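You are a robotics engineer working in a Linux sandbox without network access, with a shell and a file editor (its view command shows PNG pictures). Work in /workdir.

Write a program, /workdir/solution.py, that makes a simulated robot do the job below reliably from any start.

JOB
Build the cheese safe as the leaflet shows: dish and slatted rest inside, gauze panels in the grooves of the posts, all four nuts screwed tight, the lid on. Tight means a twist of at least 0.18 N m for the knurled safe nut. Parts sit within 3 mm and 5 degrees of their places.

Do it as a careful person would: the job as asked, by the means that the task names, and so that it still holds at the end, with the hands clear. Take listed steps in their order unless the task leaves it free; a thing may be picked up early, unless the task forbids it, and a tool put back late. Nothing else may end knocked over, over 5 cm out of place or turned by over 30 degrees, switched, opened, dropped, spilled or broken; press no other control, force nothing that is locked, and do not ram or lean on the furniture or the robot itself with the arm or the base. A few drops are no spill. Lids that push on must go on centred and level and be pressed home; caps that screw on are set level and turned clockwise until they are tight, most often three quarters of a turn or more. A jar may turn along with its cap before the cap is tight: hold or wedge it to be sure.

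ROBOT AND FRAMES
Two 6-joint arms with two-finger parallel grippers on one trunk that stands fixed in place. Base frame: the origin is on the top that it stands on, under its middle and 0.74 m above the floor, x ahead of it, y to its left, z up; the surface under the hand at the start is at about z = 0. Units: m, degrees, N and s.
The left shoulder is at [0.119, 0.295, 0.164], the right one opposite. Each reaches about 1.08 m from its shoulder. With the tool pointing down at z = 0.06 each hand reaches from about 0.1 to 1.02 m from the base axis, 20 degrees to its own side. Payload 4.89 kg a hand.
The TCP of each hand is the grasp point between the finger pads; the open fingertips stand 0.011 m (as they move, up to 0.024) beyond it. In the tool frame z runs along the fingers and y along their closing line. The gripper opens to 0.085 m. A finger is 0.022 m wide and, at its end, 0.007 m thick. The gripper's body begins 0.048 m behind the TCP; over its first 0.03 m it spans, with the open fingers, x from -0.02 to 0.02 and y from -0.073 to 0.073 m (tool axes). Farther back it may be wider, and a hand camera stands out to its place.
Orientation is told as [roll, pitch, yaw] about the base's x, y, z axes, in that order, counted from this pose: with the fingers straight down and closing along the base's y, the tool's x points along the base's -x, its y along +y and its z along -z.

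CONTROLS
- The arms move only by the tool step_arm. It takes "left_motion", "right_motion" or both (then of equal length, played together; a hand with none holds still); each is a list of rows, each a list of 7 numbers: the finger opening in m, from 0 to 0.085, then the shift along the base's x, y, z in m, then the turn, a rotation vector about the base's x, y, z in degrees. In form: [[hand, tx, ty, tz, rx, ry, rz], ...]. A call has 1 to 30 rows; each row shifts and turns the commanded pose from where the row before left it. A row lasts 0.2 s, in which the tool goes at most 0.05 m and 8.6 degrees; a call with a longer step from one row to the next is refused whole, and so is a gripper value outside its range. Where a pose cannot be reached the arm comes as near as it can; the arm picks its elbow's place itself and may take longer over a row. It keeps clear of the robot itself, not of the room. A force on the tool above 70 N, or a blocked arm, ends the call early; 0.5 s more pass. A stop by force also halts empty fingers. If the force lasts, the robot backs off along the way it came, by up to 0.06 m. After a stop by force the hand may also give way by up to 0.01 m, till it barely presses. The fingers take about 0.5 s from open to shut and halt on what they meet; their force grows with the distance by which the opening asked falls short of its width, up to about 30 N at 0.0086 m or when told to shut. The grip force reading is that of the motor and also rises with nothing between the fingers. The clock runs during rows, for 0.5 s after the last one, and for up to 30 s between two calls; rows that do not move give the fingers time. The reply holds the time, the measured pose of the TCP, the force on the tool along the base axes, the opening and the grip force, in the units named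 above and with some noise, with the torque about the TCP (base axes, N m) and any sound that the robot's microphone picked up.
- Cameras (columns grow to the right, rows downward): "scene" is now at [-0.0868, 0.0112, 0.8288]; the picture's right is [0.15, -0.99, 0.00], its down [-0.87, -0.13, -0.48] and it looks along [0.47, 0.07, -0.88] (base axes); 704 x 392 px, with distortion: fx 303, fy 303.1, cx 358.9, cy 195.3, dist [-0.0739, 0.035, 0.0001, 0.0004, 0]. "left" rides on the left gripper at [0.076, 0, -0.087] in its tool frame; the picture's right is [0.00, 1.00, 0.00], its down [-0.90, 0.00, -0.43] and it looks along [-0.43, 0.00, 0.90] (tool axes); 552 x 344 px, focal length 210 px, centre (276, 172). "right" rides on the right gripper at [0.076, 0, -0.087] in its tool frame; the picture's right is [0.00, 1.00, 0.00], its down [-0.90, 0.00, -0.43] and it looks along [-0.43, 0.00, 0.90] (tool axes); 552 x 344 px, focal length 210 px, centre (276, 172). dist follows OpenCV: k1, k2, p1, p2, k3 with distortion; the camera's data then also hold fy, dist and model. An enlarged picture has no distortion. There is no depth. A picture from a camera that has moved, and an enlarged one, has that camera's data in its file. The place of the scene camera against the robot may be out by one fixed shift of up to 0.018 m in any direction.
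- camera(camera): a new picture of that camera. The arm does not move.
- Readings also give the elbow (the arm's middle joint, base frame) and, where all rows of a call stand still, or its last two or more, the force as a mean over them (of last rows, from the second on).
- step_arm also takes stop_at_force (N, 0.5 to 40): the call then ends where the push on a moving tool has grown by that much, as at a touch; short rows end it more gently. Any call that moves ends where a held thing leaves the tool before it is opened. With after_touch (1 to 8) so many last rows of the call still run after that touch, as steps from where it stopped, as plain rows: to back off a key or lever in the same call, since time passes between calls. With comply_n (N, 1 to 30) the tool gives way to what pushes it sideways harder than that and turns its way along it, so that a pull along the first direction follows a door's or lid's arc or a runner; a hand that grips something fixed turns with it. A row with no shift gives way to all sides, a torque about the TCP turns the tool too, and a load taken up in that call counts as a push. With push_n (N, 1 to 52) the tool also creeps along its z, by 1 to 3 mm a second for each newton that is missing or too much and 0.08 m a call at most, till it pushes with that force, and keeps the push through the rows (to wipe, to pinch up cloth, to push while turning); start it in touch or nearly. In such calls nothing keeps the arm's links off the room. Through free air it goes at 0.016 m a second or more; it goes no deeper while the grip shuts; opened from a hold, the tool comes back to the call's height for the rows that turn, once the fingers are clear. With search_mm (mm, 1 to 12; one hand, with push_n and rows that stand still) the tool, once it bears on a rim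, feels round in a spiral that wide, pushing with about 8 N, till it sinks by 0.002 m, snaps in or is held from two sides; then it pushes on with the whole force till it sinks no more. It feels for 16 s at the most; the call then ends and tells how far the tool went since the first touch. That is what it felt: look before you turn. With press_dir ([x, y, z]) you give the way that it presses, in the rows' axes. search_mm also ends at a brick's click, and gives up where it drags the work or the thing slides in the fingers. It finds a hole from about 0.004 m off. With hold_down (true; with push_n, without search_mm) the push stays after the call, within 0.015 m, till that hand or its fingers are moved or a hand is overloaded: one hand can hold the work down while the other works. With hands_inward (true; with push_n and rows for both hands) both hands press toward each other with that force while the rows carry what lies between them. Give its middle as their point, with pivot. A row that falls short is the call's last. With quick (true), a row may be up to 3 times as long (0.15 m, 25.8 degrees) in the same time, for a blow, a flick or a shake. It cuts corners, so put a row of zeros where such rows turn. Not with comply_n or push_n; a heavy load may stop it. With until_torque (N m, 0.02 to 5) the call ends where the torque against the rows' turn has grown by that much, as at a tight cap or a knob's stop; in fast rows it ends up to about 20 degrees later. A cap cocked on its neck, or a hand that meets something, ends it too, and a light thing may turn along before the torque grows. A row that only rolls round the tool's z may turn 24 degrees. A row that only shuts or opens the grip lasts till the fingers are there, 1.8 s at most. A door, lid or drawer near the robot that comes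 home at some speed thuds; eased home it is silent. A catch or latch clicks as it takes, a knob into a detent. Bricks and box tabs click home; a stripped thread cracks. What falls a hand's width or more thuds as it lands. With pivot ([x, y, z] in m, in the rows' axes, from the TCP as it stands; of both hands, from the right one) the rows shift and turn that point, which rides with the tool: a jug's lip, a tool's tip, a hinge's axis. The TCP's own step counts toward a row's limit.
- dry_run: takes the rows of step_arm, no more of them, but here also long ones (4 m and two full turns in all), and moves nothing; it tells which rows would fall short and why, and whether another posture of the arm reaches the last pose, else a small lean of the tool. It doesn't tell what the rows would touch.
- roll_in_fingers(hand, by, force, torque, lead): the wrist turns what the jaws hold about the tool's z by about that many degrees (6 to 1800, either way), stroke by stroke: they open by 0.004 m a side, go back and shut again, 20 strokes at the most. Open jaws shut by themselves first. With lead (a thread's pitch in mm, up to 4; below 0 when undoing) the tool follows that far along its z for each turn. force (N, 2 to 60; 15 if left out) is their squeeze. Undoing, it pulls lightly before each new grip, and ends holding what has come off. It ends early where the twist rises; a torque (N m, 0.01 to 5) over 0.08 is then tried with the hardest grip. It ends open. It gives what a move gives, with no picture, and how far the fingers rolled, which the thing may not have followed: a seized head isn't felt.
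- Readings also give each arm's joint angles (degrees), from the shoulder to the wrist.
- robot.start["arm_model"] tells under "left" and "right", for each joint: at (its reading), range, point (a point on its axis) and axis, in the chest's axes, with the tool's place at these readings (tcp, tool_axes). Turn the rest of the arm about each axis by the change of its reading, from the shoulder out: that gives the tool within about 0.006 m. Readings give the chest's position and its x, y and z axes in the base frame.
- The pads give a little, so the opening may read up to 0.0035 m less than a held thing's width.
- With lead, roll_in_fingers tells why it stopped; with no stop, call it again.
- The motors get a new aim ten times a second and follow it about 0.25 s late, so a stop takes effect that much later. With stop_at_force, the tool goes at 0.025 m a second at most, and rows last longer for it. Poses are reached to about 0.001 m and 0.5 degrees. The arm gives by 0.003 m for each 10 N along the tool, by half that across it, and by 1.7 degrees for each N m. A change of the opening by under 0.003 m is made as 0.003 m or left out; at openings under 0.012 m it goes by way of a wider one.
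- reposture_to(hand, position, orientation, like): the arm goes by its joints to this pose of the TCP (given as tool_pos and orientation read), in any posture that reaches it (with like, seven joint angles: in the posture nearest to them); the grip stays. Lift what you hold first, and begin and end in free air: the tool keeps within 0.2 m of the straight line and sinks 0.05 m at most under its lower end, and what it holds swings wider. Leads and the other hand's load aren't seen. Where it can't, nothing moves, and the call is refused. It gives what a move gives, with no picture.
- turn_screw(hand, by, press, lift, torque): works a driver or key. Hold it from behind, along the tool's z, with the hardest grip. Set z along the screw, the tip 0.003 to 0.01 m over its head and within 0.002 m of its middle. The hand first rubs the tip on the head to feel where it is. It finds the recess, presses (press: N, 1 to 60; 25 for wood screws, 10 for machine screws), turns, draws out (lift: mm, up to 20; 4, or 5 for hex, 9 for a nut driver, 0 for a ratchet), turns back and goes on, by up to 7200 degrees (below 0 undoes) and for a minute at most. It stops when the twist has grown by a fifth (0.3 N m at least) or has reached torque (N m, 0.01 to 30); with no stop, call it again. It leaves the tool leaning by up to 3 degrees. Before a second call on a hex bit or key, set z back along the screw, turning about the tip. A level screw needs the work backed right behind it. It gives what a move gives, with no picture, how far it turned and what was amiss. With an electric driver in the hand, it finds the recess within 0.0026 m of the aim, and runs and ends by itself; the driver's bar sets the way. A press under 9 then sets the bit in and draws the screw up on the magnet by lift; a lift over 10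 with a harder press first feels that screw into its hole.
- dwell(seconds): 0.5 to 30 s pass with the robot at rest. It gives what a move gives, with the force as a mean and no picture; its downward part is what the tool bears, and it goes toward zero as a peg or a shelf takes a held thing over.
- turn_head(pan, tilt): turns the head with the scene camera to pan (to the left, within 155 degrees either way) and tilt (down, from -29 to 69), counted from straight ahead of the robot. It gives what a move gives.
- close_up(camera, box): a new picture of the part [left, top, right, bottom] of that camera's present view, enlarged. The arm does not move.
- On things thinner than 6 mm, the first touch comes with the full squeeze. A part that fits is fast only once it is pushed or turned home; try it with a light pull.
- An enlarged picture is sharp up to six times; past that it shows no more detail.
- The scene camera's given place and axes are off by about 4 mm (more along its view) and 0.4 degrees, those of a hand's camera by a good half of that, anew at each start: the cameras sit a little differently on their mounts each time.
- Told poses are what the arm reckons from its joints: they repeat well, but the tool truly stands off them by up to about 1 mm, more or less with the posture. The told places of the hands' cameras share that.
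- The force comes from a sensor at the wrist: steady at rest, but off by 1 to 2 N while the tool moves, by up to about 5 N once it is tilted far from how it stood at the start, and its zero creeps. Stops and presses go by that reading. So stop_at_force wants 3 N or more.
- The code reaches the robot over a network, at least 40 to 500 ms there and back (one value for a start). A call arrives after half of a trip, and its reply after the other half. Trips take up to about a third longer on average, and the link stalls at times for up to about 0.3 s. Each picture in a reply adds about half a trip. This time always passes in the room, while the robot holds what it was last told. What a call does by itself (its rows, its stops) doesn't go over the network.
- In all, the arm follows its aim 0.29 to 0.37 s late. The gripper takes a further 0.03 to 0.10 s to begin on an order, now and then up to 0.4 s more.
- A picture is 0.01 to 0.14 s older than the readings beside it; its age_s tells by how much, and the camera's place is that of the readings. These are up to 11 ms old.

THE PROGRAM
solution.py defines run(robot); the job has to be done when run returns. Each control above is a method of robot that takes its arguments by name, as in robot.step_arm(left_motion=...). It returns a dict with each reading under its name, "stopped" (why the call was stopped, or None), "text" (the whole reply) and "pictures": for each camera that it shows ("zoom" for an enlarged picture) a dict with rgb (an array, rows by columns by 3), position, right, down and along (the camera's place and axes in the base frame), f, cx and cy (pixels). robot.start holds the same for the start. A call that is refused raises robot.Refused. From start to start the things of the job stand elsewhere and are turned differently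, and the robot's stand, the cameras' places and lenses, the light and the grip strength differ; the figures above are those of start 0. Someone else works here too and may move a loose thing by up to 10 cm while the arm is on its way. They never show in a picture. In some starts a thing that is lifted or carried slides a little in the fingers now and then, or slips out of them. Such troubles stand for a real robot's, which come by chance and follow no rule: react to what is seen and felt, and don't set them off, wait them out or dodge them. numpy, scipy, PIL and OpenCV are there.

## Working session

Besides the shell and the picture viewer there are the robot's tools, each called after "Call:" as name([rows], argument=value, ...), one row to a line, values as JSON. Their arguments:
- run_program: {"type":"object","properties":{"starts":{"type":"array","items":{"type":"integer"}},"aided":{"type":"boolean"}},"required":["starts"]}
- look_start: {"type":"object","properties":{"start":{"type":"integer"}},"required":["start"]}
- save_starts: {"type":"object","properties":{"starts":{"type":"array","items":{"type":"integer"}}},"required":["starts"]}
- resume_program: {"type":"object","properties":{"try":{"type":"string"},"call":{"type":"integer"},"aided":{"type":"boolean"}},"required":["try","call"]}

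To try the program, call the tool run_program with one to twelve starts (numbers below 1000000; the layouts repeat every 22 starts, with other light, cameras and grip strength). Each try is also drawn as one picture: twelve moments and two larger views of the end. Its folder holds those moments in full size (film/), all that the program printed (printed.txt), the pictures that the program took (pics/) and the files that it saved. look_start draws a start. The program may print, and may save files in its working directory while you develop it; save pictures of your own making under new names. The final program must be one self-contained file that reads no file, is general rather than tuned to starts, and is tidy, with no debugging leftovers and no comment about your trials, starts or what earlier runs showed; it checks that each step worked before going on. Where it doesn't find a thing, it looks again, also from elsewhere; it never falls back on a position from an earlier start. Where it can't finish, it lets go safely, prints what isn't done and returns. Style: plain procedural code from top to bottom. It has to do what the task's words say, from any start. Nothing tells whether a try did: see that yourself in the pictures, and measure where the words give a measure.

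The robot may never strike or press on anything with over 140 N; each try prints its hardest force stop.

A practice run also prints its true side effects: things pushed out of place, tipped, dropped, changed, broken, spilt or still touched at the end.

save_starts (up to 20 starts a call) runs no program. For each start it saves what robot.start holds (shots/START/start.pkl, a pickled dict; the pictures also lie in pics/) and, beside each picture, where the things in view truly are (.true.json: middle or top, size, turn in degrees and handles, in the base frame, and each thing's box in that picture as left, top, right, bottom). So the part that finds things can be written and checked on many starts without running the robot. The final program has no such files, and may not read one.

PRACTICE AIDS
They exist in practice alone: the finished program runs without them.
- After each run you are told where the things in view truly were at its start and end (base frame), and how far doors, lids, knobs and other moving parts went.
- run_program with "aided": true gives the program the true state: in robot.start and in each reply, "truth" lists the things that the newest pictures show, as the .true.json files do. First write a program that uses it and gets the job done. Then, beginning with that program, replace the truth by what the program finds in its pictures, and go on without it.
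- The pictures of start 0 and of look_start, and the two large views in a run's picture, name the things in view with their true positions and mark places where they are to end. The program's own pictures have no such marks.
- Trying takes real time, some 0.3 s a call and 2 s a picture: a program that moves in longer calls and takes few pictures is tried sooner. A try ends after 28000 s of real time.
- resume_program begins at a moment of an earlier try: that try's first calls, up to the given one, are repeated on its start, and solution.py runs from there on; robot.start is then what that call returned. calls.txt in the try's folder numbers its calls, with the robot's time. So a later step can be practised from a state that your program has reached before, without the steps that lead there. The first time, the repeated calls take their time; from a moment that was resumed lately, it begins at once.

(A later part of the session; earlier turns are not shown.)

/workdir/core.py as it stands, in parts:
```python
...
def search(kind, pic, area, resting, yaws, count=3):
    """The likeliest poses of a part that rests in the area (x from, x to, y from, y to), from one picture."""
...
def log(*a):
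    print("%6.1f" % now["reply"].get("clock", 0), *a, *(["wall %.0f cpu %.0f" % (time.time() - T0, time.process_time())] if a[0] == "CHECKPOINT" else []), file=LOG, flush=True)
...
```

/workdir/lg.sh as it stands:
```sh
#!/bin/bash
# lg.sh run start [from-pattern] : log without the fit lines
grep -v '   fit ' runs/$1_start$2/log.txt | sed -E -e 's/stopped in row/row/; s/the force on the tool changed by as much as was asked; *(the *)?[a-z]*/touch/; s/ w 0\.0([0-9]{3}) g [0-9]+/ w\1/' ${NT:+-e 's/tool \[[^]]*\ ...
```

View /workdir/runs/038_start259/film.png

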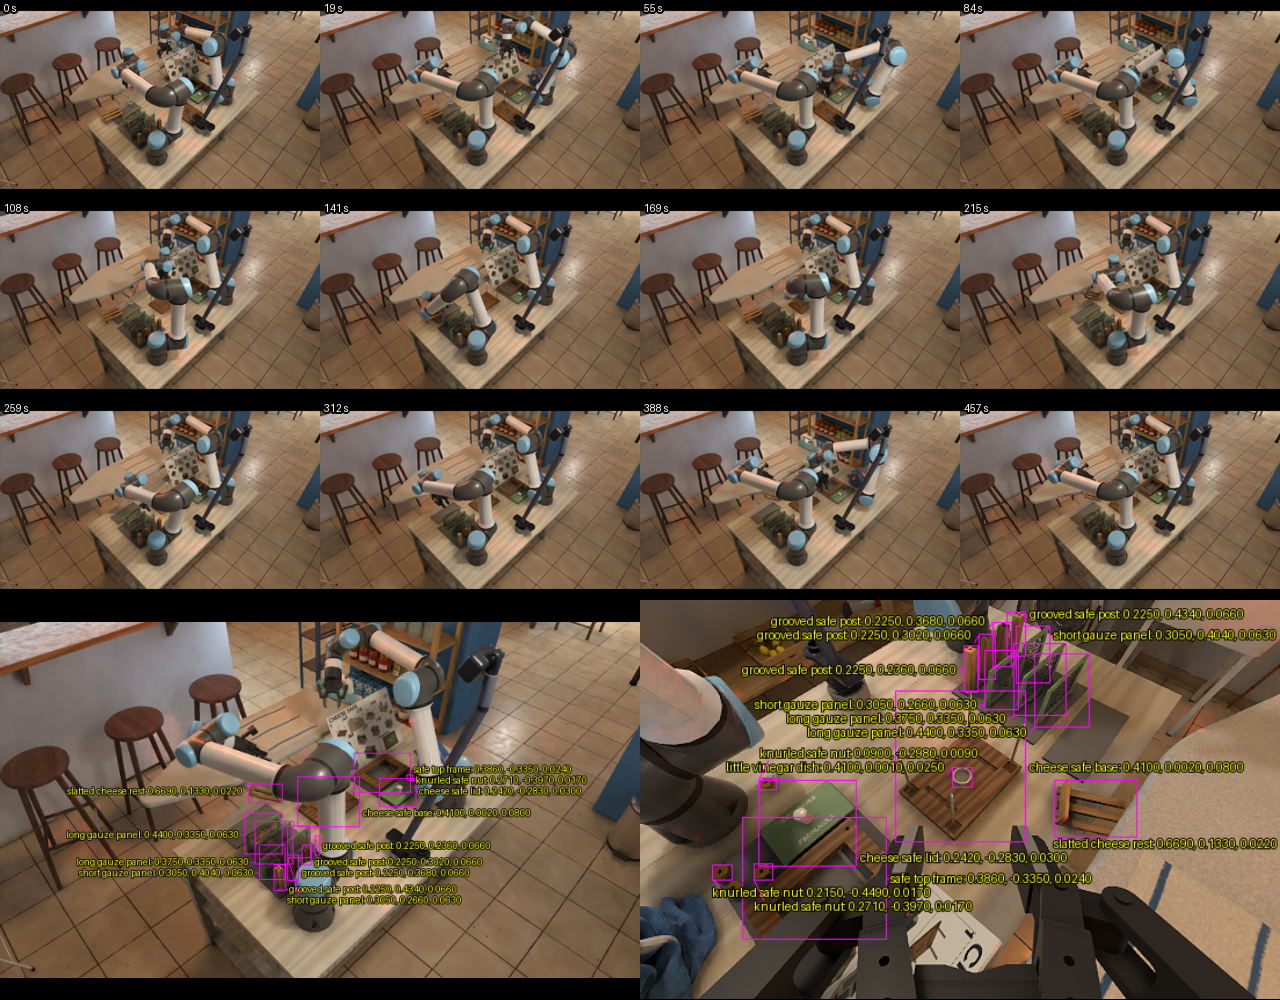

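```bash
cd /workdir && NT=1 W=175 ./lg.sh 038 260 'CHECKPOINT frame done' | grep -v -E 'kept|option|stroke|side view|rolled' | head -90
```

```text
 737.5 CHECKPOINT frame done call 424 wall 4448 cpu 84
 751.3 inspected nut 4 2 [611.8 -511.2 22.8 | 180.0 67.2 93.1] 0.04 hunt [0.15 0.14 0.06]
 770.0 inspected nut 5 2 [320.7 -494.1 1.0 | -0.0 0.0 132.8] 0.08 hunt [-0.13 -0.15 -0.16]
 787.1 inspected nut 0 2 [320.3 -348.1 8.3 | -0.0 0.0 166.7] 0.67 hunt [0.48]
 794.3 plan nut 0 cost 0.42 [0.0 0.0 26.8 | 0.0 0.0 180.0]
 809.4 at grasp nut 0 [-0.1 0.0 0.5 | 0.2 -0.1 -0.0] F [-0.6, 0.3, 0.4] T [-0.05, -0.05, 0.01] w383
 810.5 closed F [-0.4, 0.5, 0.7] T [-0.08, -0.04, 0.01] w251
 816.7 held nut 0 [-0.4 0.9 -0.0 | -0.0 -0.1 0.0] 0.65 wide [-0.4 0.9 0.0 | -0.0 -0.5 0.0] 0.64 
 819.3 held nut 0 [-0.2 0.2 0.1 | -0.0 -0.1 -0.0] 0.66 wide [-0.1 0.2 0.2 | -0.0 -0.7 -0.0] 0.66 
 819.3 lined up [-0.2 0.3 24.3 | 0.3 0.3 0.1] safe [410.7 100.0 -0.5 | 0.1 0.1 90.7]
 819.3 CHECKPOINT nut 0 lined up call 461 wall 4776 cpu 125
 824.6 entry 11 radius 0.0018 True [-0.0 -0.2 4.3 | -0.1 0.0 -0.4] F [-0.6, 0.9, -0.3] T [-0.14, -0.06, 0.0] w251
 826.6 STOP row 7 (right hand): touch [474.1 4.7 175.0 | 0.1 -0.1 30.7] F [-0.3, 0.8, 0.6] T [-0.14, -0.03, 0.03] w251 
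 826.6 seated [0.3 0.1 0.9 | 0.1 0.1 -0.0] F [-0.3, 0.8, 0.6] T [-0.14, -0.03, 0.03] w251
 829.7 placed nut 0 [0.2 -0.3 0.5 | -0.1 0.4 -0.0] 0.67
 840.2 at nut [-0.5 0.3 0.5 | -0.2 0.1 0.3] F [-0.2, 0.1, 0.5] T [-0.04, -0.01, 0.0] w373
 925.4 placed nut 0 [0.3 0.2 0.1 | 0.3 0.2 0.0] 0.77
 925.4 CHECKPOINT nut 0 done call 489 wall 5628 cpu 127
 936.1 inspected nut 2 2 [258.1 -360.2 7.9 | -0.0 0.0 -69.0] 0.73 hunt [0.5]
 943.3 plan nut 2 cost 1.06 [3.6 3.1 28.2 | 0.0 15.0 40.0]
 960.6 at grasp nut 2 [-0.3 0.1 -0.0 | 0.0 0.3 0.0] F [-1.0, -0.1, 0.0] T [0.04, -0.13, 0.01] w383
 961.6 closed F [-1.1, 0.1, 0.0] T [0.05, -0.13, 0.01] w265
 969.5 held nut 2 [-0.5 1.4 -0.4 | -0.0 -0.0 0.0] 0.37 wide [-4.4 0.9 5.3 | -0.0 -3.0 0.0] 0.21 
 972.0 held nut 2 [0.1 0.1 -0.2 | -0.0 -0.0 0.0] 0.33 wide [0.2 0.1 -0.2 | 0.0 -0.2 0.0] 0.29 
 972.0 lined up [-0.1 0.1 24.9 | 0.2 0.0 -0.1] safe [409.8 100.8 -0.2 | 0.1 -0.0 90.7]
 972.0 CHECKPOINT nut 2 lined up call 513 wall 5773 cpu 144
 977.4 entry 11 radius 0.0018 True [-0.0 -0.4 3.8 | -0.5 0.0 -0.1] F [0.2, 1.1, -0.6] T [-0.15, 0.06, 0.02] w265
 978.8 STOP row 4 (right hand): touch [350.9 197.6 177.1 | 0.2 15.8 50.7] F [-1.5, 1.8, 0.3] T [-0.11, 0.03, 0.03] w259 
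 978.8 seated [-0.2 -0.0 1.2 | -0.1 0.4 -0.1] F [-1.5, 1.8, 0.3] T [-0.11, 0.03, 0.03] w259
 981.9 placed nut 2 [-0.3 -0.0 0.6 | 0.1 -0.1 -0.0] 0.69
 992.5 at nut [0.5 -0.3 0.7 | 0.3 0.1 -0.2] F [-0.6, 0.7, 0.2] T [-0.12, -0.05, 0.03] w351
1078.6 placed nut 2 [0.1 -0.1 -0.2 | -0.1 -0.3 0.0] 0.75
1078.6 CHECKPOINT nut 2 done call 541 wall 6285 cpu 146
1087.8 inspected nut 1 2 [161.2 -218.3 -0.1 | 0.0 0.0 -142.3] 0.71 hunt [0.51]
1095.4 plan nut 1 cost 1.07 [-4.5 1.6 28.2 | 0.0 15.0 160.0]
1102.7 TROUBLE the nut 1 is not where it was
1102.7 CHECKPOINT trouble nut 1 call 552 wall 6351 cpu 158
1118.3 inspected nut 1 2 [182.3 -165.8 8.8 | -0.0 79.3 13.5] 0.43 hunt [ 0.29  0.   -0.07]
1130.9 plan nut 1 cost 2.08 [-19.1 0.0 19.4 | 0.0 -65.0 0.0]
1140.2 at grasp nut 1 [0.0 -0.4 0.3 | 0.1 0.1 0.1] F [-0.3, 0.7, 0.2] T [-0.08, -0.03, 0.05] w383
1141.3 closed F [-0.3, 1.1, 0.5] T [-0.11, -0.03, 0.07] w267
1148.4 held nut 1 [-0.2 0.5 -0.7 | -0.1 -0.0 0.0] 0.37 wide [5.3 0.2 -3.3 | -0.0 -1.8 0.0] 0.38 
1151.1 held nut 1 [-0.3 0.4 0.1 | -0.0 -0.1 -0.0] 0.38 wide [5.6 -0.1 -2.4 | -0.0 -1.6 0.0] 0.39 
1151.1 lined up [0.1 0.6 25.3 | -0.2 -0.6 0.1] safe [409.5 102.4 0.4 | -0.1 -0.0 90.5]
1151.1 CHECKPOINT nut 1 lined up call 581 wall 6498 cpu 176
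1155.4 STOP row 3 (right hand): touch [337.6 -8.2 181.0 | -0.0 -64.7 50.3] F [-2.5, -0.7, 3.3] T [-0.25, 0.11, -0.15] w267 
1155.4 entry 11 radius 0.0018 False [0.2 -0.7 13.7 | 0.0 0.2 0.0] F [-2.5, -0.7, 3.3] T [-0.25, 0.11, -0.15] w267
1163.2 STOP row 3 (right hand): touch [335.9 -7.4 180.1 | -0.0 -64.7 50.3] F [-2.3, 0.1, 4.0] T [-0.24, 0.13, -0.13] w267 
1163.2 entry 11 radius 0.0024 False [-0.3 1.1 12.8 | 0.0 0.2 0.0] F [-2.3, 0.1, 4.0] T [-0.24, 0.13, -0.13] w267
1164.5 held nut 1 [0.2 0.5 0.2 | -0.0 -0.0 -0.0] 0.41 wide [0.7 0.5 0.1 | -0.1 -0.9 0.0] 0.36 
1166.9 STOP row 4 (right hand): touch [337.2 -8.5 180.3 | 0.0 -65.4 49.9] F [-2.5, -0.7, 3.4] T [-0.27, 0.17, -0.16] w267 
1174.8 STOP row 3 (right hand): touch [337.1 -8.0 179.5 | -0.0 -64.7 50.5] F [-2.8, -0.3, 2.8] T [-0.15, 0.14, -0.07] w267 
1174.8 entry 11 radius 0.003 False [0.1 0.4 11.9 | 0.1 0.2 0.3] F [-2.8, -0.3, 2.8] T [-0.15, 0.14, -0.07] w267
1176.1 held nut 1 [-0.6 0.2 -0.1 | -0.0 -0.0 0.0] 0.33 wide [4.8 0.4 -2.0 | -0.0 -4.1 -0.0] 0.37 SLID
1178.5 STOP row 4 (right hand): touch [338.4 -7.5 180.1 | -0.4 -63.3 50.4] F [-1.9, 0.0, 3.4] T [-0.21, 0.17, -0.09] w267 
1186.5 STOP row 4 (right hand): touch [340.2 -5.2 178.2 | -0.1 -60.6 50.2] F [-2.3, -0.6, 1.8] T [-0.18, 0.06, -0.11] w259 
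1186.5 entry 11 radius 0.004 False [0.1 0.0 7.4 | -0.0 0.1 -0.1] F [-2.3, -0.6, 1.8] T [-0.18, 0.06, -0.11] w259
1189.1 STOP row 4 (right hand): touch [339.6 -5.1 176.3 | -0.3 -61.1 50.5] F [-2.6, -0.5, 3.0] T [-0.21, 0.08, -0.15] w248 
1189.1 seated [-0.0 0.5 5.7 | -0.1 -0.4 0.0] F [-2.6, -0.5, 3.0] T [-0.21, 0.08, -0.15] w248
1197.3 STOP row 5 (right hand): touch [340.7 -4.5 176.1 | -0.5 -60.8 50.7] F [-2.1, 0.3, 3.6] T [-0.24, 0.09, -0.15] w248 
1197.3 seated [1.0 0.0 5.4 | -0.2 -0.1 0.1] F [-2.1, 0.3, 3.6] T [-0.24, 0.09, -0.15] w248
1207.4 held nut 1 [-2.0 0.4 -1.3 | -0.1 -0.1 0.0] 0.31 wide [-1.9 -0.4 -0.7 | 0.1 -1.8 -0.1] 0.29 
1210.3 held nut 1 [0.1 0.2 -0.6 | -0.0 -0.0 0.0] 0.32 wide [-0.0 0.2 0.6 | -0.0 -2.1 0.0] 0.31 
1210.3 lined up [-1.2 0.8 25.2 | 0.3 -0.1 -0.3] safe [409.9 99.2 0.2 | -0.1 0.0 92.1]
1210.3 CHECKPOINT nut 1 lined up call 615 wall 6903 cpu 181
1215.4 STOP row 7 (right hand): touch [345.2 -9.7 176.4 | -0.7 -60.9 52.6] F [-2.7, -0.3, 3.5] T [-0.28, 0.08, -0.17] w248 
1215.4 entry 11 radius 0.0018 False [0.9 -0.2 8.5 | -0.2 -0.3 0.2] F [-2.7, -0.3, 3.5] T [-0.28, 0.08, -0.17] w248
1223.2 STOP row 3 (right hand): touch [344.2 -9.8 176.8 | 0.3 -60.8 51.3] F [-1.8, -0.6, 3.4] T [-0.21, 0.09, -0.11] w248 
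1223.2 entry 11 radius 0.0024 False [0.2 0.6 8.9 | 0.3 -0.2 -0.2] F [-1.8, -0.6, 3.4] T [-0.21, 0.09, -0.11] w248
1224.5 held nut 1 [0.4 0.2 -0.3 | -0.0 -0.1 0.0] 0.35 wide [-0.6 -1.2 2.1 | 0.1 -2.6 -0.0] 0.33 
1227.4 STOP row 7 (right hand): touch [345.2 -10.3 176.7 | -0.8 -60.3 52.8] F [-2.1, -0.1, 3.6] T [-0.21, 0.06, -0.11] w248 
1235.2 STOP row 3 (right hand): touch [344.5 -9.8 176.5 | -0.4 -60.6 52.0] F [-1.4, 0.0, 3.0] T [-0.13, 0.06, -0.12] w248 
1235.2 entry 11 radius 0.003 False [-0.1 0.5 8.3 | -0.0 -0.1 -0.1] F [-1.4, 0.0, 3.0] T [-0.13, 0.06, -0.12] w248
1236.5 held nut 1 [0.2 -0.2 -0.2 | -0.0 -0.0 0.0] 0.35 wide [0.3 -0.0 0.5 | 0.0 -1.1 -0.0] 0.32 
1239.5 STOP row 7 (right hand): touch [345.5 -10.6 176.6 | -0.4 -60.7 52.1] F [-2.2, -0.7, 3.3] T [-0.21, 0.1, -0.14] w248 
1247.5 STOP row 4 (right hand): touch [345.1 -9.6 176.4 | -0.1 -60.3 52.2] F [-1.2, 1.5, 4.5] T [-0.17, 0.02, -0.17] w248 
1247.5 entry 11 radius 0.004 False [0.0 0.1 8.0 | 0.1 0.2 0.3] F [-1.2, 1.5, 4.5] T [-0.17, 0.02, -0.17] w248
1248.8 held nut 1 [-0.2 0.1 -0.3 | -0.0 -0.0 0.0] 0.33 wide [-1.3 -1.3 2.3 | 0.1 -1.9 -0.0] 0.32 
1251.9 STOP row 7 (right hand): touch [344.8 -9.1 176.5 | -0.1 -60.3 51.7] F [-2.0, -0.4, 3.6] T [-0.21, 0.09, -0.12] w248 
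1259.8 STOP row 3 (right hand): touch [344.5 -10.4 177.0 | -0.5 -60.7 52.2] F [-0.9, 1.5, 5.0] T [-0.16, 0.05, -0.14] w248 
1259.8 entry 11 radius None False [-0.9 0.0 9.1 | -0.1 -0.3 -0.0] F [-0.9, 1.5, 5.0] T [-0.16, 0.05, -0.14] w248
1263.2 held nut 1 [0.3 -0.1 -0.0 | 0.0 -0.0 -0.0] 0.35 wide [-0.5 -0.1 1.6 | -0.0 -0.7 0.0] 0.31 
1266.0 held nut 1 [0.1 0.1 -0.1 | -0.0 -0.0 0.0] 0.32 wide [-0.8 -1.3 2.2 | 0.1 -2.4 -0.1] 0.33 
1266.0 lined up [-0.7 0.0 25.2 | 0.4 -0.3 -0.0] safe [409.8 99.0 0.2 | -0.1 0.0 92.1]
1266.0 CHECKPOINT nut 1 lined up call 651 wall 7267 cpu 186
1271.1 STOP row 7 (right hand): touch [345.6 -9.2 176.1 | -0.7 -60.4 52.3] F [-2.1, -0.7, 4.0] T [-0.22, 0.12, -0.08] w248 
1271.1 entry 11 radius 0.0018 False [0.6 -0.2 7.9 | -0.1 -0.0 -0.1] F [-2.1, -0.7, 4.0] T [-0.22, 0.12, -0.08] w248
1279.0 STOP row 3 (right hand): touch [345.2 -9.7 176.4 | -0.7 -60.4 52.4] F [-1.7, 0.2, 3.8] T [-0.22, 0.07, -0.15] w248 
1279.0 entry 11 radius 0.0024 False [-0.0 -0.1 8.2 | -0.1 -0.0 0.0] F [-1.7, 0.2, 3.8] T [-0.22, 0.07, -0.15] w248
1280.2 held nut 1 [0.2 -0.0 -0.0 | -0.0 -0.1 0.0] 0.34 wide [0.1 0.2 1.4 | -0.0 -4.8 0.0] 0.32 
```

```bash
cd /workdir && for s in 254 255 256 257 258 260 261 262 263 264 265; do echo "== $s: $(awk '/at grasp (long|short)/{k=$4; f=1; h=""} f&&/held/{h=h" "$7} f&&/lined up \[/{z=$(NF-4)} f&&/seated/{printf "%s held%s safe%s seat %s; ", k,h,z,$5; f=0}' runs/038_start$s/log.txt)"; done; for s in 222 233 234 235 236 239 240; do echo "== $s: $(awk '/at grasp (long|short)/{k=$4; f=1; h=""} f&&/held/{h=h" "$7} f&&/lined up \[/{z=$(NF-4)} f&&/seated/{printf "%s held%s safe%s seat %s; ", k,h,z,$5; f=0}' runs/030_start$s/log.txt)"; done
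```

```text
== 254: long held -2.4 0.1 safe-0.6 seat 3.6; long held -1.6 -0.1 safe-0.6 seat 3.2; long held -0.1 -0.1 safe-0.7 seat 1.2; short held -0.7 -0.4 safe-0.5 seat 2.0; short held 0.6 -0.3 safe-0.5 seat 0.6; 
== 255: long held -1.5 -0.3 safe-0.4 seat 3.0; long held -0.0 -0.2 0.8 -0.5 safe-0.2 seat 5.1; long held -0.6 -0.0 safe-0.1 seat 1.2; short held 2.0 0.5 safe-0.4 seat 2.3; short held 0.5 1.5 safe0.2 seat -0.8; 
== 256: long held 0.2 0.1 safe-0.5 seat 1.0; long held 0.2 -0.2 safe-0.7 seat 1.2; short held -1.4 -0.6 safe-0.3 seat 3.5; short held -0.6 0.4 safe0.1 seat 1.0; 
== 257: long held -0.5 -0.1 safe-1.0 seat 3.2; long held 0.1 0.3 safe-1.1 seat 3.8; 
== 258: long held -1.2 -0.2 safe-0.8 seat 3.4; long held 0.2 0.2 safe-0.6 seat 0.6; short held 0.7 -0.4 safe-0.1 seat 0.5; short held -0.0 0.4 safe0.2 seat 0.9; 
== 260: long held 0.5 0.6 safe-0.7 seat 1.1; long held -0.2 0.3 safe0.4 seat 0.5; short held -1.6 0.2 safe-0.3 seat 3.4; short held 0.1 -0.0 safe0.3 seat 0.1; 
== 261: long held 0.3 -0.0 safe-0.3 seat 1.0; 
== 262: long held -0.1 -0.0 safe-0.6 seat 1.5; long held -0.2 -0.3 safe-0.5 seat 3.7; short held 0.3 0.2 safe-0.4 seat 2.0; short held 0.5 -0.2 0.2 0.1 safe0.3 seat 0.2; 
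== 263: long held -0.1 -0.1 safe0.2 seat 1.5; long held 0.7 0.2 safe-0.2 seat 1.5; short held -0.9 0.2 safe-0.1 seat 2.6; short held 1.1 0.4 safe0.3 seat 1.0; 
== 264: long held -1.4 -0.3 safe-0.6 seat 3.9; long held 0.2 0.0 safe-0.4 seat 4.0; 
== 265: long held -0.7 0.4 safe0.0 seat 1.5; long held -0.5 -0.2 safe0.2 seat 0.4; short held -0.0 -0.1 safe0.3 seat 1.4; short held 0.2 -0.3 safe-0.2 seat 1.2; 
== 222: long held -0.1 -0.1 -0.2 0.1 safe-0.6 seat 1.3; long held -0.4 0.1 safe-0.3 seat 1.3; short held -1.1 -0.0 safe-0.2 seat 2.0; short held 0.4 0.0 safe0.0 seat 0.5; 
== 233: long held -0.8 -0.2 safe-1.3 seat 2.5; long held -0.4 -0.2 safe-1.1 seat 1.8; short held -0.7 -0.3 safe-1.3 seat 2.9; short held 0.8 -0.1 safe-0.8 seat 0.7; 
== 234: long held -1.8 0.2 safe0.0 seat 2.6; long held -1.1 -0.5 safe-0.2 seat 1.6; short held -1.1 -0.1 safe-0.2 seat 2.1; short held 0.6 0.5 safe0.2 seat 0.1; 
== 235: long held 1.0 0.5 0.2 -0.2 safe-1.9 seat 1.3; long held 0.5 0.4 safe-1.2 seat 1.2; short held -0.6 -0.4 safe-0.9 seat 2.6; short held -0.8 -0.5 safe-0.2 seat 2.5; 
== 236: long held -0.3 0.5 safe-0.3 seat 1.5; long held -0.2 0.1 0.1 -0.1 safe0.5 seat 0.9; short held 2.6 1.0 safe-0.2 seat 3.4; short held 0.0 0.1 safe1.0 seat -0.1; 
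== 239: long held -0.3 0.2 safe-1.7 seat 1.8; long held -0.6 0.2 safe-1.5 seat 1.4; short held -0.7 -0.1 safe-1.1 seat 1.7; short held -0.2 -0.0 safe-0.8 seat 0.6; 
== 240: long held 0.0 0.3 -0.4 0.0 0.3 0.1 safe-0.8 seat 1.5; long held -0.0 0.2 safe-0.0 seat 1.0; short held 0.1 0.2 safe-0.4 seat 3.0; short held -0.1 -0.1 safe-0.1 seat 0.7; 
```

```bash
cd /workdir && cat > t39.py <<'EOF'
import glob,re,sys
for f in sorted(sum([glob.glob('runs/%s_start*/log.txt'%r) for r in sys.argv[1:]],[])):
    out=[]; g=None
    for l in open(f):
        m=re.search(r'at grasp (\w+)',l)
        if m: kind=m.group(1); g=None
        m=re.search(r'closed tool \[(\S+) (\S+) (\S+)',l)
        if m and kind in('long','short'): g=float(m.group(3)); gx=float(m.group(1))
        m=re.search(r'seated \[\S+ \S+ (\S+) .*tool \[(\S+) (\S+) (\S+)',l)
        if m and g: out.append('%s(%d>%d) seat %s true %.1f'%(kind[0],gx,float(m.group(2)),m.group(1),float(m.group(4))-g+8-20)); g=None
        m=re.search(r'placed (long|short) \d+ \[\S+ \S+ (\S+)',l)
        if m and out: out[-1]+=' pl '+m.group(2)
    print(f[5:17],'; '.join(out))
EOF
python3 t39.py 030 038; NT=1 W=175 ./lg.sh 038 260 '^1317' | grep -v -E 'kept|option|stroke|side view|rolled' | head -40
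```

```text
030_start222 l(440>349) seat 1.3 true 1.1 pl 1.6; l(375>474) seat 1.3 true 1.6 pl 1.2; s(305>409) seat 2.0 true 1.1 pl 1.0; s(304>413) seat 0.5 true 1.3 pl 1.1
030_start224 
030_start232 
030_start233 l(440>348) seat 2.5 true 1.4 pl 0.9; l(374>472) seat 1.8 true 1.1 pl 1.0; s(305>409) seat 2.9 true 1.3 pl 0.9; s(306>411) seat 0.7 true 1.4 pl 0.9
030_start234 l(375>347) seat 2.6 true 0.9 pl 1.1; l(440>471) seat 1.6 true 0.8 pl 1.5; s(303>409) seat 2.1 true 1.0 pl 1.4; s(302>410) seat 0.1 true 1.3 pl 1.0
030_start235 l(488>347) seat 1.3 true 1.4 pl 0.8; l(425>471) seat 1.2 true 1.3 pl 0.6; s(354>408) seat 2.6 true 1.3 pl 0.6; s(354>408) seat 2.5 true 0.9 pl 0.9
030_start236 l(491>346) seat 1.5 true 1.7 pl 0.3; l(425>470) seat 0.9 true 1.6 pl 0.8 pl 0.2; s(355>405) seat 3.4 true 6.5 pl 1.1; s(356>411) seat -0.1 true 0.6 pl 1.4
030_start238 
030_start239 l(440>346) seat 1.8 true 0.5 pl 1.2; l(374>471) seat 1.4 true 0.4 pl 1.2; s(302>406) seat 1.7 true 0.6 pl 0.9; s(303>411) seat 0.6 true 0.3 pl 1.0
030_start240 l(374>346) seat 1.5 true 1.9 pl 1.0; l(439>471) seat 1.0 true 1.3 pl 0.9; s(302>407) seat 3.0 true 1.2 pl 0.8; s(304>406) seat 0.7 true 1.1 pl 1.0
030_start241 l(325>347) seat 1.3 true 5.9 pl 1.3; l(389>471) seat 1.9 true 11.2 pl 1.0; s(255>409) seat 1.2 true 9.4 pl 0.9
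038_start254 l(439>346) seat 3.6 true 0.7; l(229>346) seat 3.2 true 25.2 pl 1.4; l(371>471) seat 1.2 true 0.9 pl 1.4; s(300>408) seat 2.0 true 1.2 pl 0.7; s(301>412) seat 0.6 true 1.4 pl 1.2
038_start255 l(439>347) seat 3.0 true 1.1 pl 1.3; l(374>473) seat 5.1 true 2.0; l(361>474) seat 1.2 true 1.7 pl 1.3; s(304>415) seat 2.3 true 4.4 pl 0.6; s(304>408) seat -0.8 true 0.9 pl 0.8
038_start256 l(439>350) seat 1.0 true 1.6 pl 0.5; l(375>474) seat 1.2 true 1.3 pl 1.3; s(307>413) seat 3.5 true 1.3 pl 1.1; s(306>414) seat 1.0 true 1.2 pl 1.0
038_start257 l(490>347) seat 3.2 true 1.0; l(490>345) seat 3.8 true 10.3
038_start258 l(491>348) seat 3.4 true 1.2 pl 1.5; l(424>473) seat 0.6 true 1.2 pl 1.3; s(355>408) seat 0.5 true 1.6 pl 0.8; s(356>413) seat 0.9 true 1.2 pl 1.0
038_start259 
038_start260 l(488>348) seat 1.1 true 2.3 pl 0.1; l(424>472) seat 0.5 true 1.3 pl 0.7; s(356>410) seat 3.4 true 1.5 pl 1.0; s(357>411) seat 0.1 true 0.8 pl 1.3
038_start261 l(375>347) seat 1.0 true 0.9 pl 1.2
038_start262 l(440>348) seat 1.5 true 0.7 pl 1.2; l(406>473) seat 3.7 true -17.4 pl 0.7; s(305>411) seat 2.0 true 1.7 pl 0.9; s(304>405) seat 0.2 true 8.6 pl 0.9
038_start263 l(391>348) seat 1.5 true 1.1 pl 1.2; l(325>473) seat 1.5 true 0.9 pl 1.2; s(254>410) seat 2.6 true 0.6 pl 0.7; s(255>405) seat 1.0 true 1.2 pl 1.0
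038_start264 l(440>346) seat 3.9 true 1.2; l(439>345) seat 4.0 true 3.8
038_start265 l(439>348) seat 1.5 true 1.3 pl 1.3; l(374>472) seat 0.4 true 0.6 pl 1.3; s(305>410) seat 1.4 true 1.0 pl 0.9; s(305>406) seat 1.2 true 1.1 pl 1.4
1317.4 TROUBLE the nut 1 did not go in
1317.4 CHECKPOINT trouble nut 1 call 677 wall 7610 cpu 189
1325.3 STOP HARD row 8 (right hand): the arm was blocked (forearm on something outside); the commanded pose is now the measured one F [-2.0, -0.7, 2.6] T [-0.23, 0.21, -0.06] 
1343.2 inspected nut 1 2 [256.7 14.9 -0.4 | -0.0 0.0 -129.7] 0.66 hunt [ 0.49 -0.07 -0.24]
1350.8 plan nut 1 cost 0.63 [0.0 0.0 26.8 | 0.0 0.0 -160.0]
1360.6 at grasp nut 1 [-0.4 -0.1 -0.3 | 0.0 -0.0 0.0] F [-0.4, 0.9, 1.3] T [-0.13, -0.06, 0.02] w373
1361.7 closed F [-0.3, 0.5, 1.7] T [-0.1, -0.01, 0.02] w267
1367.9 held nut 1 [0.8 1.1 -0.5 | -0.0 -0.0 0.0] 0.64 wide [0.9 1.1 -0.5 | -0.0 -0.2 0.0] 0.64 
1370.4 held nut 1 [0.3 0.3 -0.3 | -0.0 -0.0 0.0] 0.62 wide [0.4 0.4 -0.3 | -0.0 -0.2 0.0] 0.60 
1370.4 lined up [-0.8 -0.5 24.9 | 0.1 0.4 0.2] safe [409.7 98.2 0.2 | -0.1 0.0 92.2]
1370.4 CHECKPOINT nut 1 lined up call 712 wall 7791 cpu 203
1375.8 entry 11 radius 0.0018 True [0.8 -0.3 3.2 | -0.2 -0.2 0.2] F [0.0, 0.5, 0.7] T [-0.06, 0.01, 0.01] w267
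1377.3 STOP row 4 (right hand): touch [469.3 195.8 175.4 | 0.1 0.1 52.2] F [-0.3, 0.8, 1.0] T [-0.14, -0.01, 0.06] w267 
1377.3 seated [0.5 -0.2 0.6 | -0.1 -0.2 0.1] F [-0.3, 0.8, 1.0] T [-0.14, -0.01, 0.06] w267
1380.5 placed nut 1 [0.2 -0.1 0.5 | -0.1 0.3 -0.0] 0.77
1390.8 at nut [0.1 -0.1 -0.0 | -0.1 0.2 0.1] F [-0.3, 0.5, 1.4] T [-0.09, -0.03, 0.02] w356
1476.8 placed nut 1 [0.2 0.1 -0.3 | 0.2 0.4 0.0] 0.74
1476.8 CHECKPOINT nut 1 done call 740 wall 8407 cpu 205
1484.7 inspected nut 3 2 [439.4 -89.5 1.8 | 0.0 6.5 96.4] 0.70 hunt [0.4]
1493.3 plan nut 3 cost 1.27 [-0.9 1.6 29.0 | 0.0 -15.0 -60.0]
1506.7 at grasp nut 3 [-0.0 0.9 -0.4 | 0.1 0.2 0.1] F [-0.2, 0.3, 2.9] T [-0.07, 0.07, 0.02] w383
1507.9 closed F [-0.8, -1.4, 9.1] T [-0.15, 0.05, 0.0] w248
1513.4 held nut 3 [0.2 0.8 -0.2 | -0.1 -0.0 0.0] 0.69 wide [0.3 0.8 -0.2 | -0.1 -0.2 0.0] 0.68 
1516.3 held nut 3 [0.0 0.4 -0.4 | -0.1 0.0 0.0] 0.68 wide [0.0 0.4 -0.4 | -0.1 0.0 0.0] 0.68 
1516.3 lined up [0.3 -0.7 24.9 | 0.2 -0.2 0.3] safe [410.0 98.9 -0.1 | -0.1 0.1 92.1]
1516.3 CHECKPOINT nut 3 lined up call 764 wall 8547 cpu 221
1521.9 entry 11 radius 0.0018 True [-0.3 -0.1 4.0 | -0.2 0.1 0.2] F [-0.4, 0.3, 2.0] T [-0.1, 0.04, 0.02] w248
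1523.5 STOP row 5 (right hand): touch [350.3 -0.2 179.7 | -0.8 -15.0 32.4] F [-0.7, -0.2, 1.9] T [-0.03, 0.03, 0.02] w248 
1523.5 seated [-0.2 0.1 1.0 | -0.2 0.1 0.2] F [-0.7, -0.2, 1.9] T [-0.03, 0.03, 0.02] w248
1526.7 placed nut 3 [0.1 -0.1 0.6 | -0.2 -0.3 0.0] 0.74
1538.1 at nut [0.0 0.1 -0.1 | -0.1 -0.1 0.3] F [-0.1, 0.2, 1.7] T [-0.03, -0.01, 0.01] w373
1626.0 placed nut 3 [-0.3 0.2 0.6 | -0.2 0.3 -0.0] 0.71
1626.0 CHECKPOINT nut 3 done call 792 wall 9094 cpu 223
1627.5 plan lid cost 0.17 [0.0 0.0 49.8 | 0.0 0.0 -90.0]
1637.1 at grasp lid [0.5 -0.2 0.1 | -0.2 0.1 -0.3] F [0.0, 0.6, 1.7] T [-0.09, 0.01, 0.02] w443
1638.3 closed F [-0.2, 0.9, 2.2] T [-0.09, 0.02, 0.0] w259
1645.5 held lid [-0.2 0.9 -0.1 | -0.1 -0.1 -0.2] 0.47 wide [-0.4 0.9 -0.2 | -0.1 0.0 -0.2] 0.47 
1648.4 held lid [-0.4 -0.4 0.0 | 0.2 0.3 0.1] 0.48 wide [-0.6 -0.4 0.0 | 0.2 0.5 0.2] 0.48 
1648.4 lined up [-0.0 -0.3 22.3 | 0.5 0.2 -0.1] safe [408.9 98.4 -0.2 | 0.0 0.0 92.0]
1648.4 CHECKPOINT lid lined up call 810 wall 9157 cpu 227
```

```bash
cd /workdir && W=185 ./lg.sh 038 254 'TROUBLE the long 1 did not' | grep -v -E 'kept|option|stroke|side view|rolled' | head -36;  W=185 ./lg.sh 038 261 'CHECKPOINT long 0 done' | grep -v -E 'kept|option|stroke|side view|rolled' | head -24; grep -n -E '^(19[0-9]|20[0-9])' runs/038_start261/calls.txt | head -3; tail -3 runs/038_start261/calls.txt
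```

```text
 796.5 TROUBLE the long 1 did not go in
 796.5 CHECKPOINT trouble long 1 call 379 wall 5352 cpu 75
 810.8 STOP row 8 (left hand): touch tool [439.2 431.9 136.4 | 2.7 -13.3 88.8] F [1.4, 0.3, 1.0] T [-0.02, 0.16, 0.03] w059 
 833.8 inspected long 1 2 [437.8 497.0 51.6 | 26.8 52.1 -69.9] 0.25 hunt [0.39 0.37 0.27]
 845.8 spots []
 845.8 inspected long 1 2 [548.7 434.3 12.1 | 84.3 0.2 -91.6] 0.70 hunt [0.56 0.32 0.26]
 845.8 inspected long 1 2 [547.9 428.9 36.9 | -88.3 -22.0 89.4] 0.32 hunt [0.56 0.32 0.26]
 845.8 inspected long 1 2 [344.9 427.4 20.0 | 88.2 1.6 88.5] 0.19 hunt [0.56 0.32 0.26]
 856.9 inspected long 1 2 [548.6 434.6 10.7 | 83.5 0.0 -91.6] 0.66 hunt [0.54 0.2  0.2 ]
 883.0 scoop plan long 1 cost 2.30 [-97.9 0.0 54.5 | 180.0 -90.0 0.0] under [498.6 521.9 32.0 | -55.0 6.5 -1.6] lift [ 0.01  -0.044  0.096]
 892.3 at grasp long 1 [-0.4 -0.2 -1.7 | 0.0 -0.2 0.1] tool [498.6 539.1 33.9 | -54.8 6.3 -1.0] F [-4.9, 2.0, 0.9] T [-0.2, -0.46, 0.66] w308
 899.1 scooped tool [508.9 478.4 127.5 | -54.8 6.4 -1.0] F [-5.6, 0.5, -2.8] T [-0.32, -0.4, 0.63] w300
 900.3 closed tool [508.9 478.5 127.5 | -54.8 6.5 -1.0] F [-5.4, 0.7, -2.7] T [-0.32, -0.39, 0.62] w000
 903.9 TROUBLE the fingers did not get hold of the long 1
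 903.9 CHECKPOINT trouble long 1 call 437 wall 5654 cpu 102
 919.5 inspected long 1 2 [551.8 410.8 10.8 | 83.9 0.2 -93.2] 0.68 hunt [0.55 0.21 0.21]
 946.1 scoop plan long 1 cost 2.65 [-97.9 0.0 70.8 | 180.0 -90.0 0.0] under [487.9 500.4 33.7 | -55.0 6.1 -3.2] lift [ 0.008 -0.044  0.095]
 955.4 at grasp long 1 [-0.9 -0.5 -0.2 | -0.1 -0.1 0.0] tool [489.4 515.9 34.6 | -54.9 6.2 -2.7] F [-5.3, 1.3, -2.1] T [-0.32, -0.38, 0.61] w300
 962.2 scooped tool [497.9 455.5 129.6 | -54.9 6.2 -2.7] F [-5.2, 1.5, -2.3] T [-0.35, -0.37, 0.59] w300
 963.4 closed tool [497.9 455.5 129.5 | -54.9 6.2 -2.7] F [-5.2, 1.3, -2.3] T [-0.32, -0.36, 0.58] w059
 975.7 STOP row 10 (left hand): touch [169.4 110.8 192.7 | -0.1 0.0 -44.8] F [0.5, -0.2, 0.7] T [0.03, 0.09, -0.01] w059 
 986.5 inspected long 1 2 [222.4 54.9 84.7 | 40.5 -89.9 -85.7] 0.43 hunt [0.48 0.39 0.35]
 993.5 plan long 1 cost 2.52 [13.0 -0.0 116.4 | 0.0 -40.0 180.0]
1006.5 at grasp long 1 [0.0 -0.0 0.0 | 0.0 0.4 0.1] tool [229.0 51.1 99.1 | -0.2 50.6 -45.3] F [3.0, 1.9, 0.7] T [-0.2, 0.27, 0.35] w219
1007.8 closed tool [229.0 51.1 99.2 | -0.2 50.6 -45.3] F [3.0, 1.9, 0.9] T [-0.24, 0.26, 0.38] w059
1016.6 held long 1 [0.3 0.1 -1.6 | 0.1 0.1 -0.2] 0.43 wide [-0.0 -0.0 -3.2 | 0.1 -0.5 -0.0] 0.51 SLID
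1019.5 held long 1 [-0.1 -0.1 -0.1 | 0.0 -0.1 0.0] 0.55 wide [-0.1 -0.0 -0.1 | 0.0 -0.1 0.0] 0.53 
1019.5 lined up [-0.3 -0.4 124.8 | 0.1 0.3 0.2] safe [408.2 101.1 -0.6 | 0.1 -0.0 90.3]
1019.5 CHECKPOINT long 1 lined up call 506 wall 6010 cpu 123
1022.7 corner [0. 0. 0.] post [0. 0. 0.] 0.00 end 1.0
1035.5 swung True [-0.8 -0.1 104.0 | -0.1 0.1 -0.1] tool [346.5 111.2 237.2 | 0.2 -39.2 -90.0] F [-4.0, 1.3, -1.4] T [-0.21, -0.42, 0.35] w059
1038.3 in grooves True [0.4 -0.1 91.4 | -0.1 0.1 -0.1] tool [346.4 112.4 224.6 | 0.2 -39.2 -90.0] F [-3.8, 0.3, -1.0] T [-0.05, -0.42, 0.35] w059
1044.5 STOP row 4 (left hand): touch tool [346.7 111.7 136.4 | 0.2 -39.2 -89.5] F [-4.0, 0.0, -1.2] T [-0.15, -0.49, 0.38] w059 
1044.5 seated [-0.3 -0.5 3.2 | -0.1 0.1 0.4] tool [346.7 111.7 136.4 | 0.2 -39.2 -89.5] F [-4.0, 0.0, -1.2] T [-0.15, -0.49, 0.38] w059
1052.9 STOP row 5 (left hand): touch tool [346.4 111.5 136.5 | 0.1 -39.1 -90.0] F [-3.8, -0.3, -0.2] T [-0.2, -0.43, 0.33] w059 
1052.9 seated [-0.3 0.0 3.2 | 0.0 -0.0 -0.2] tool [346.4 111.5 136.5 | 0.1 -39.1 -90.0] F [-3.8, -0.3, -0.2] T [-0.2, -0.43, 0.33] w059
 611.6 CHECKPOINT long 0 done call 349 wall 3160 cpu 101
 637.8 STUCK long 1 [176.2 45.3 2.5 | -90.0 0.1 135.0]
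 637.8 CHECKPOINT stuck long 1 call 371 wall 3307 cpu 107
 641.2 LEEWAY 0.004
 662.1 STUCK long 1 [176.2 45.3 2.5 | -90.0 0.1 135.0]
 662.1 CHECKPOINT stuck long 1 call 395 wall 3425 cpu 112
 665.8 LEEWAY 0.009
 686.4 STUCK long 1 [176.2 45.3 2.5 | -90.0 0.1 135.0]
 686.4 CHECKPOINT stuck long 1 call 419 wall 3521 cpu 117
 689.9 LEEWAY 0.009
 689.9 Traceback (most recent call last):
<run_path>.Stuck: no hand can take the long 1
 689.9 CHECKPOINT failed call 421 wall 3534 cpu 117
190:190 342.0 s step_arm
191:191 346.6 s step_arm
192:192 346.7 s close_up
423 691.3 s step_arm
424 691.4 s dry_run
425 692.7 s step_arm
```

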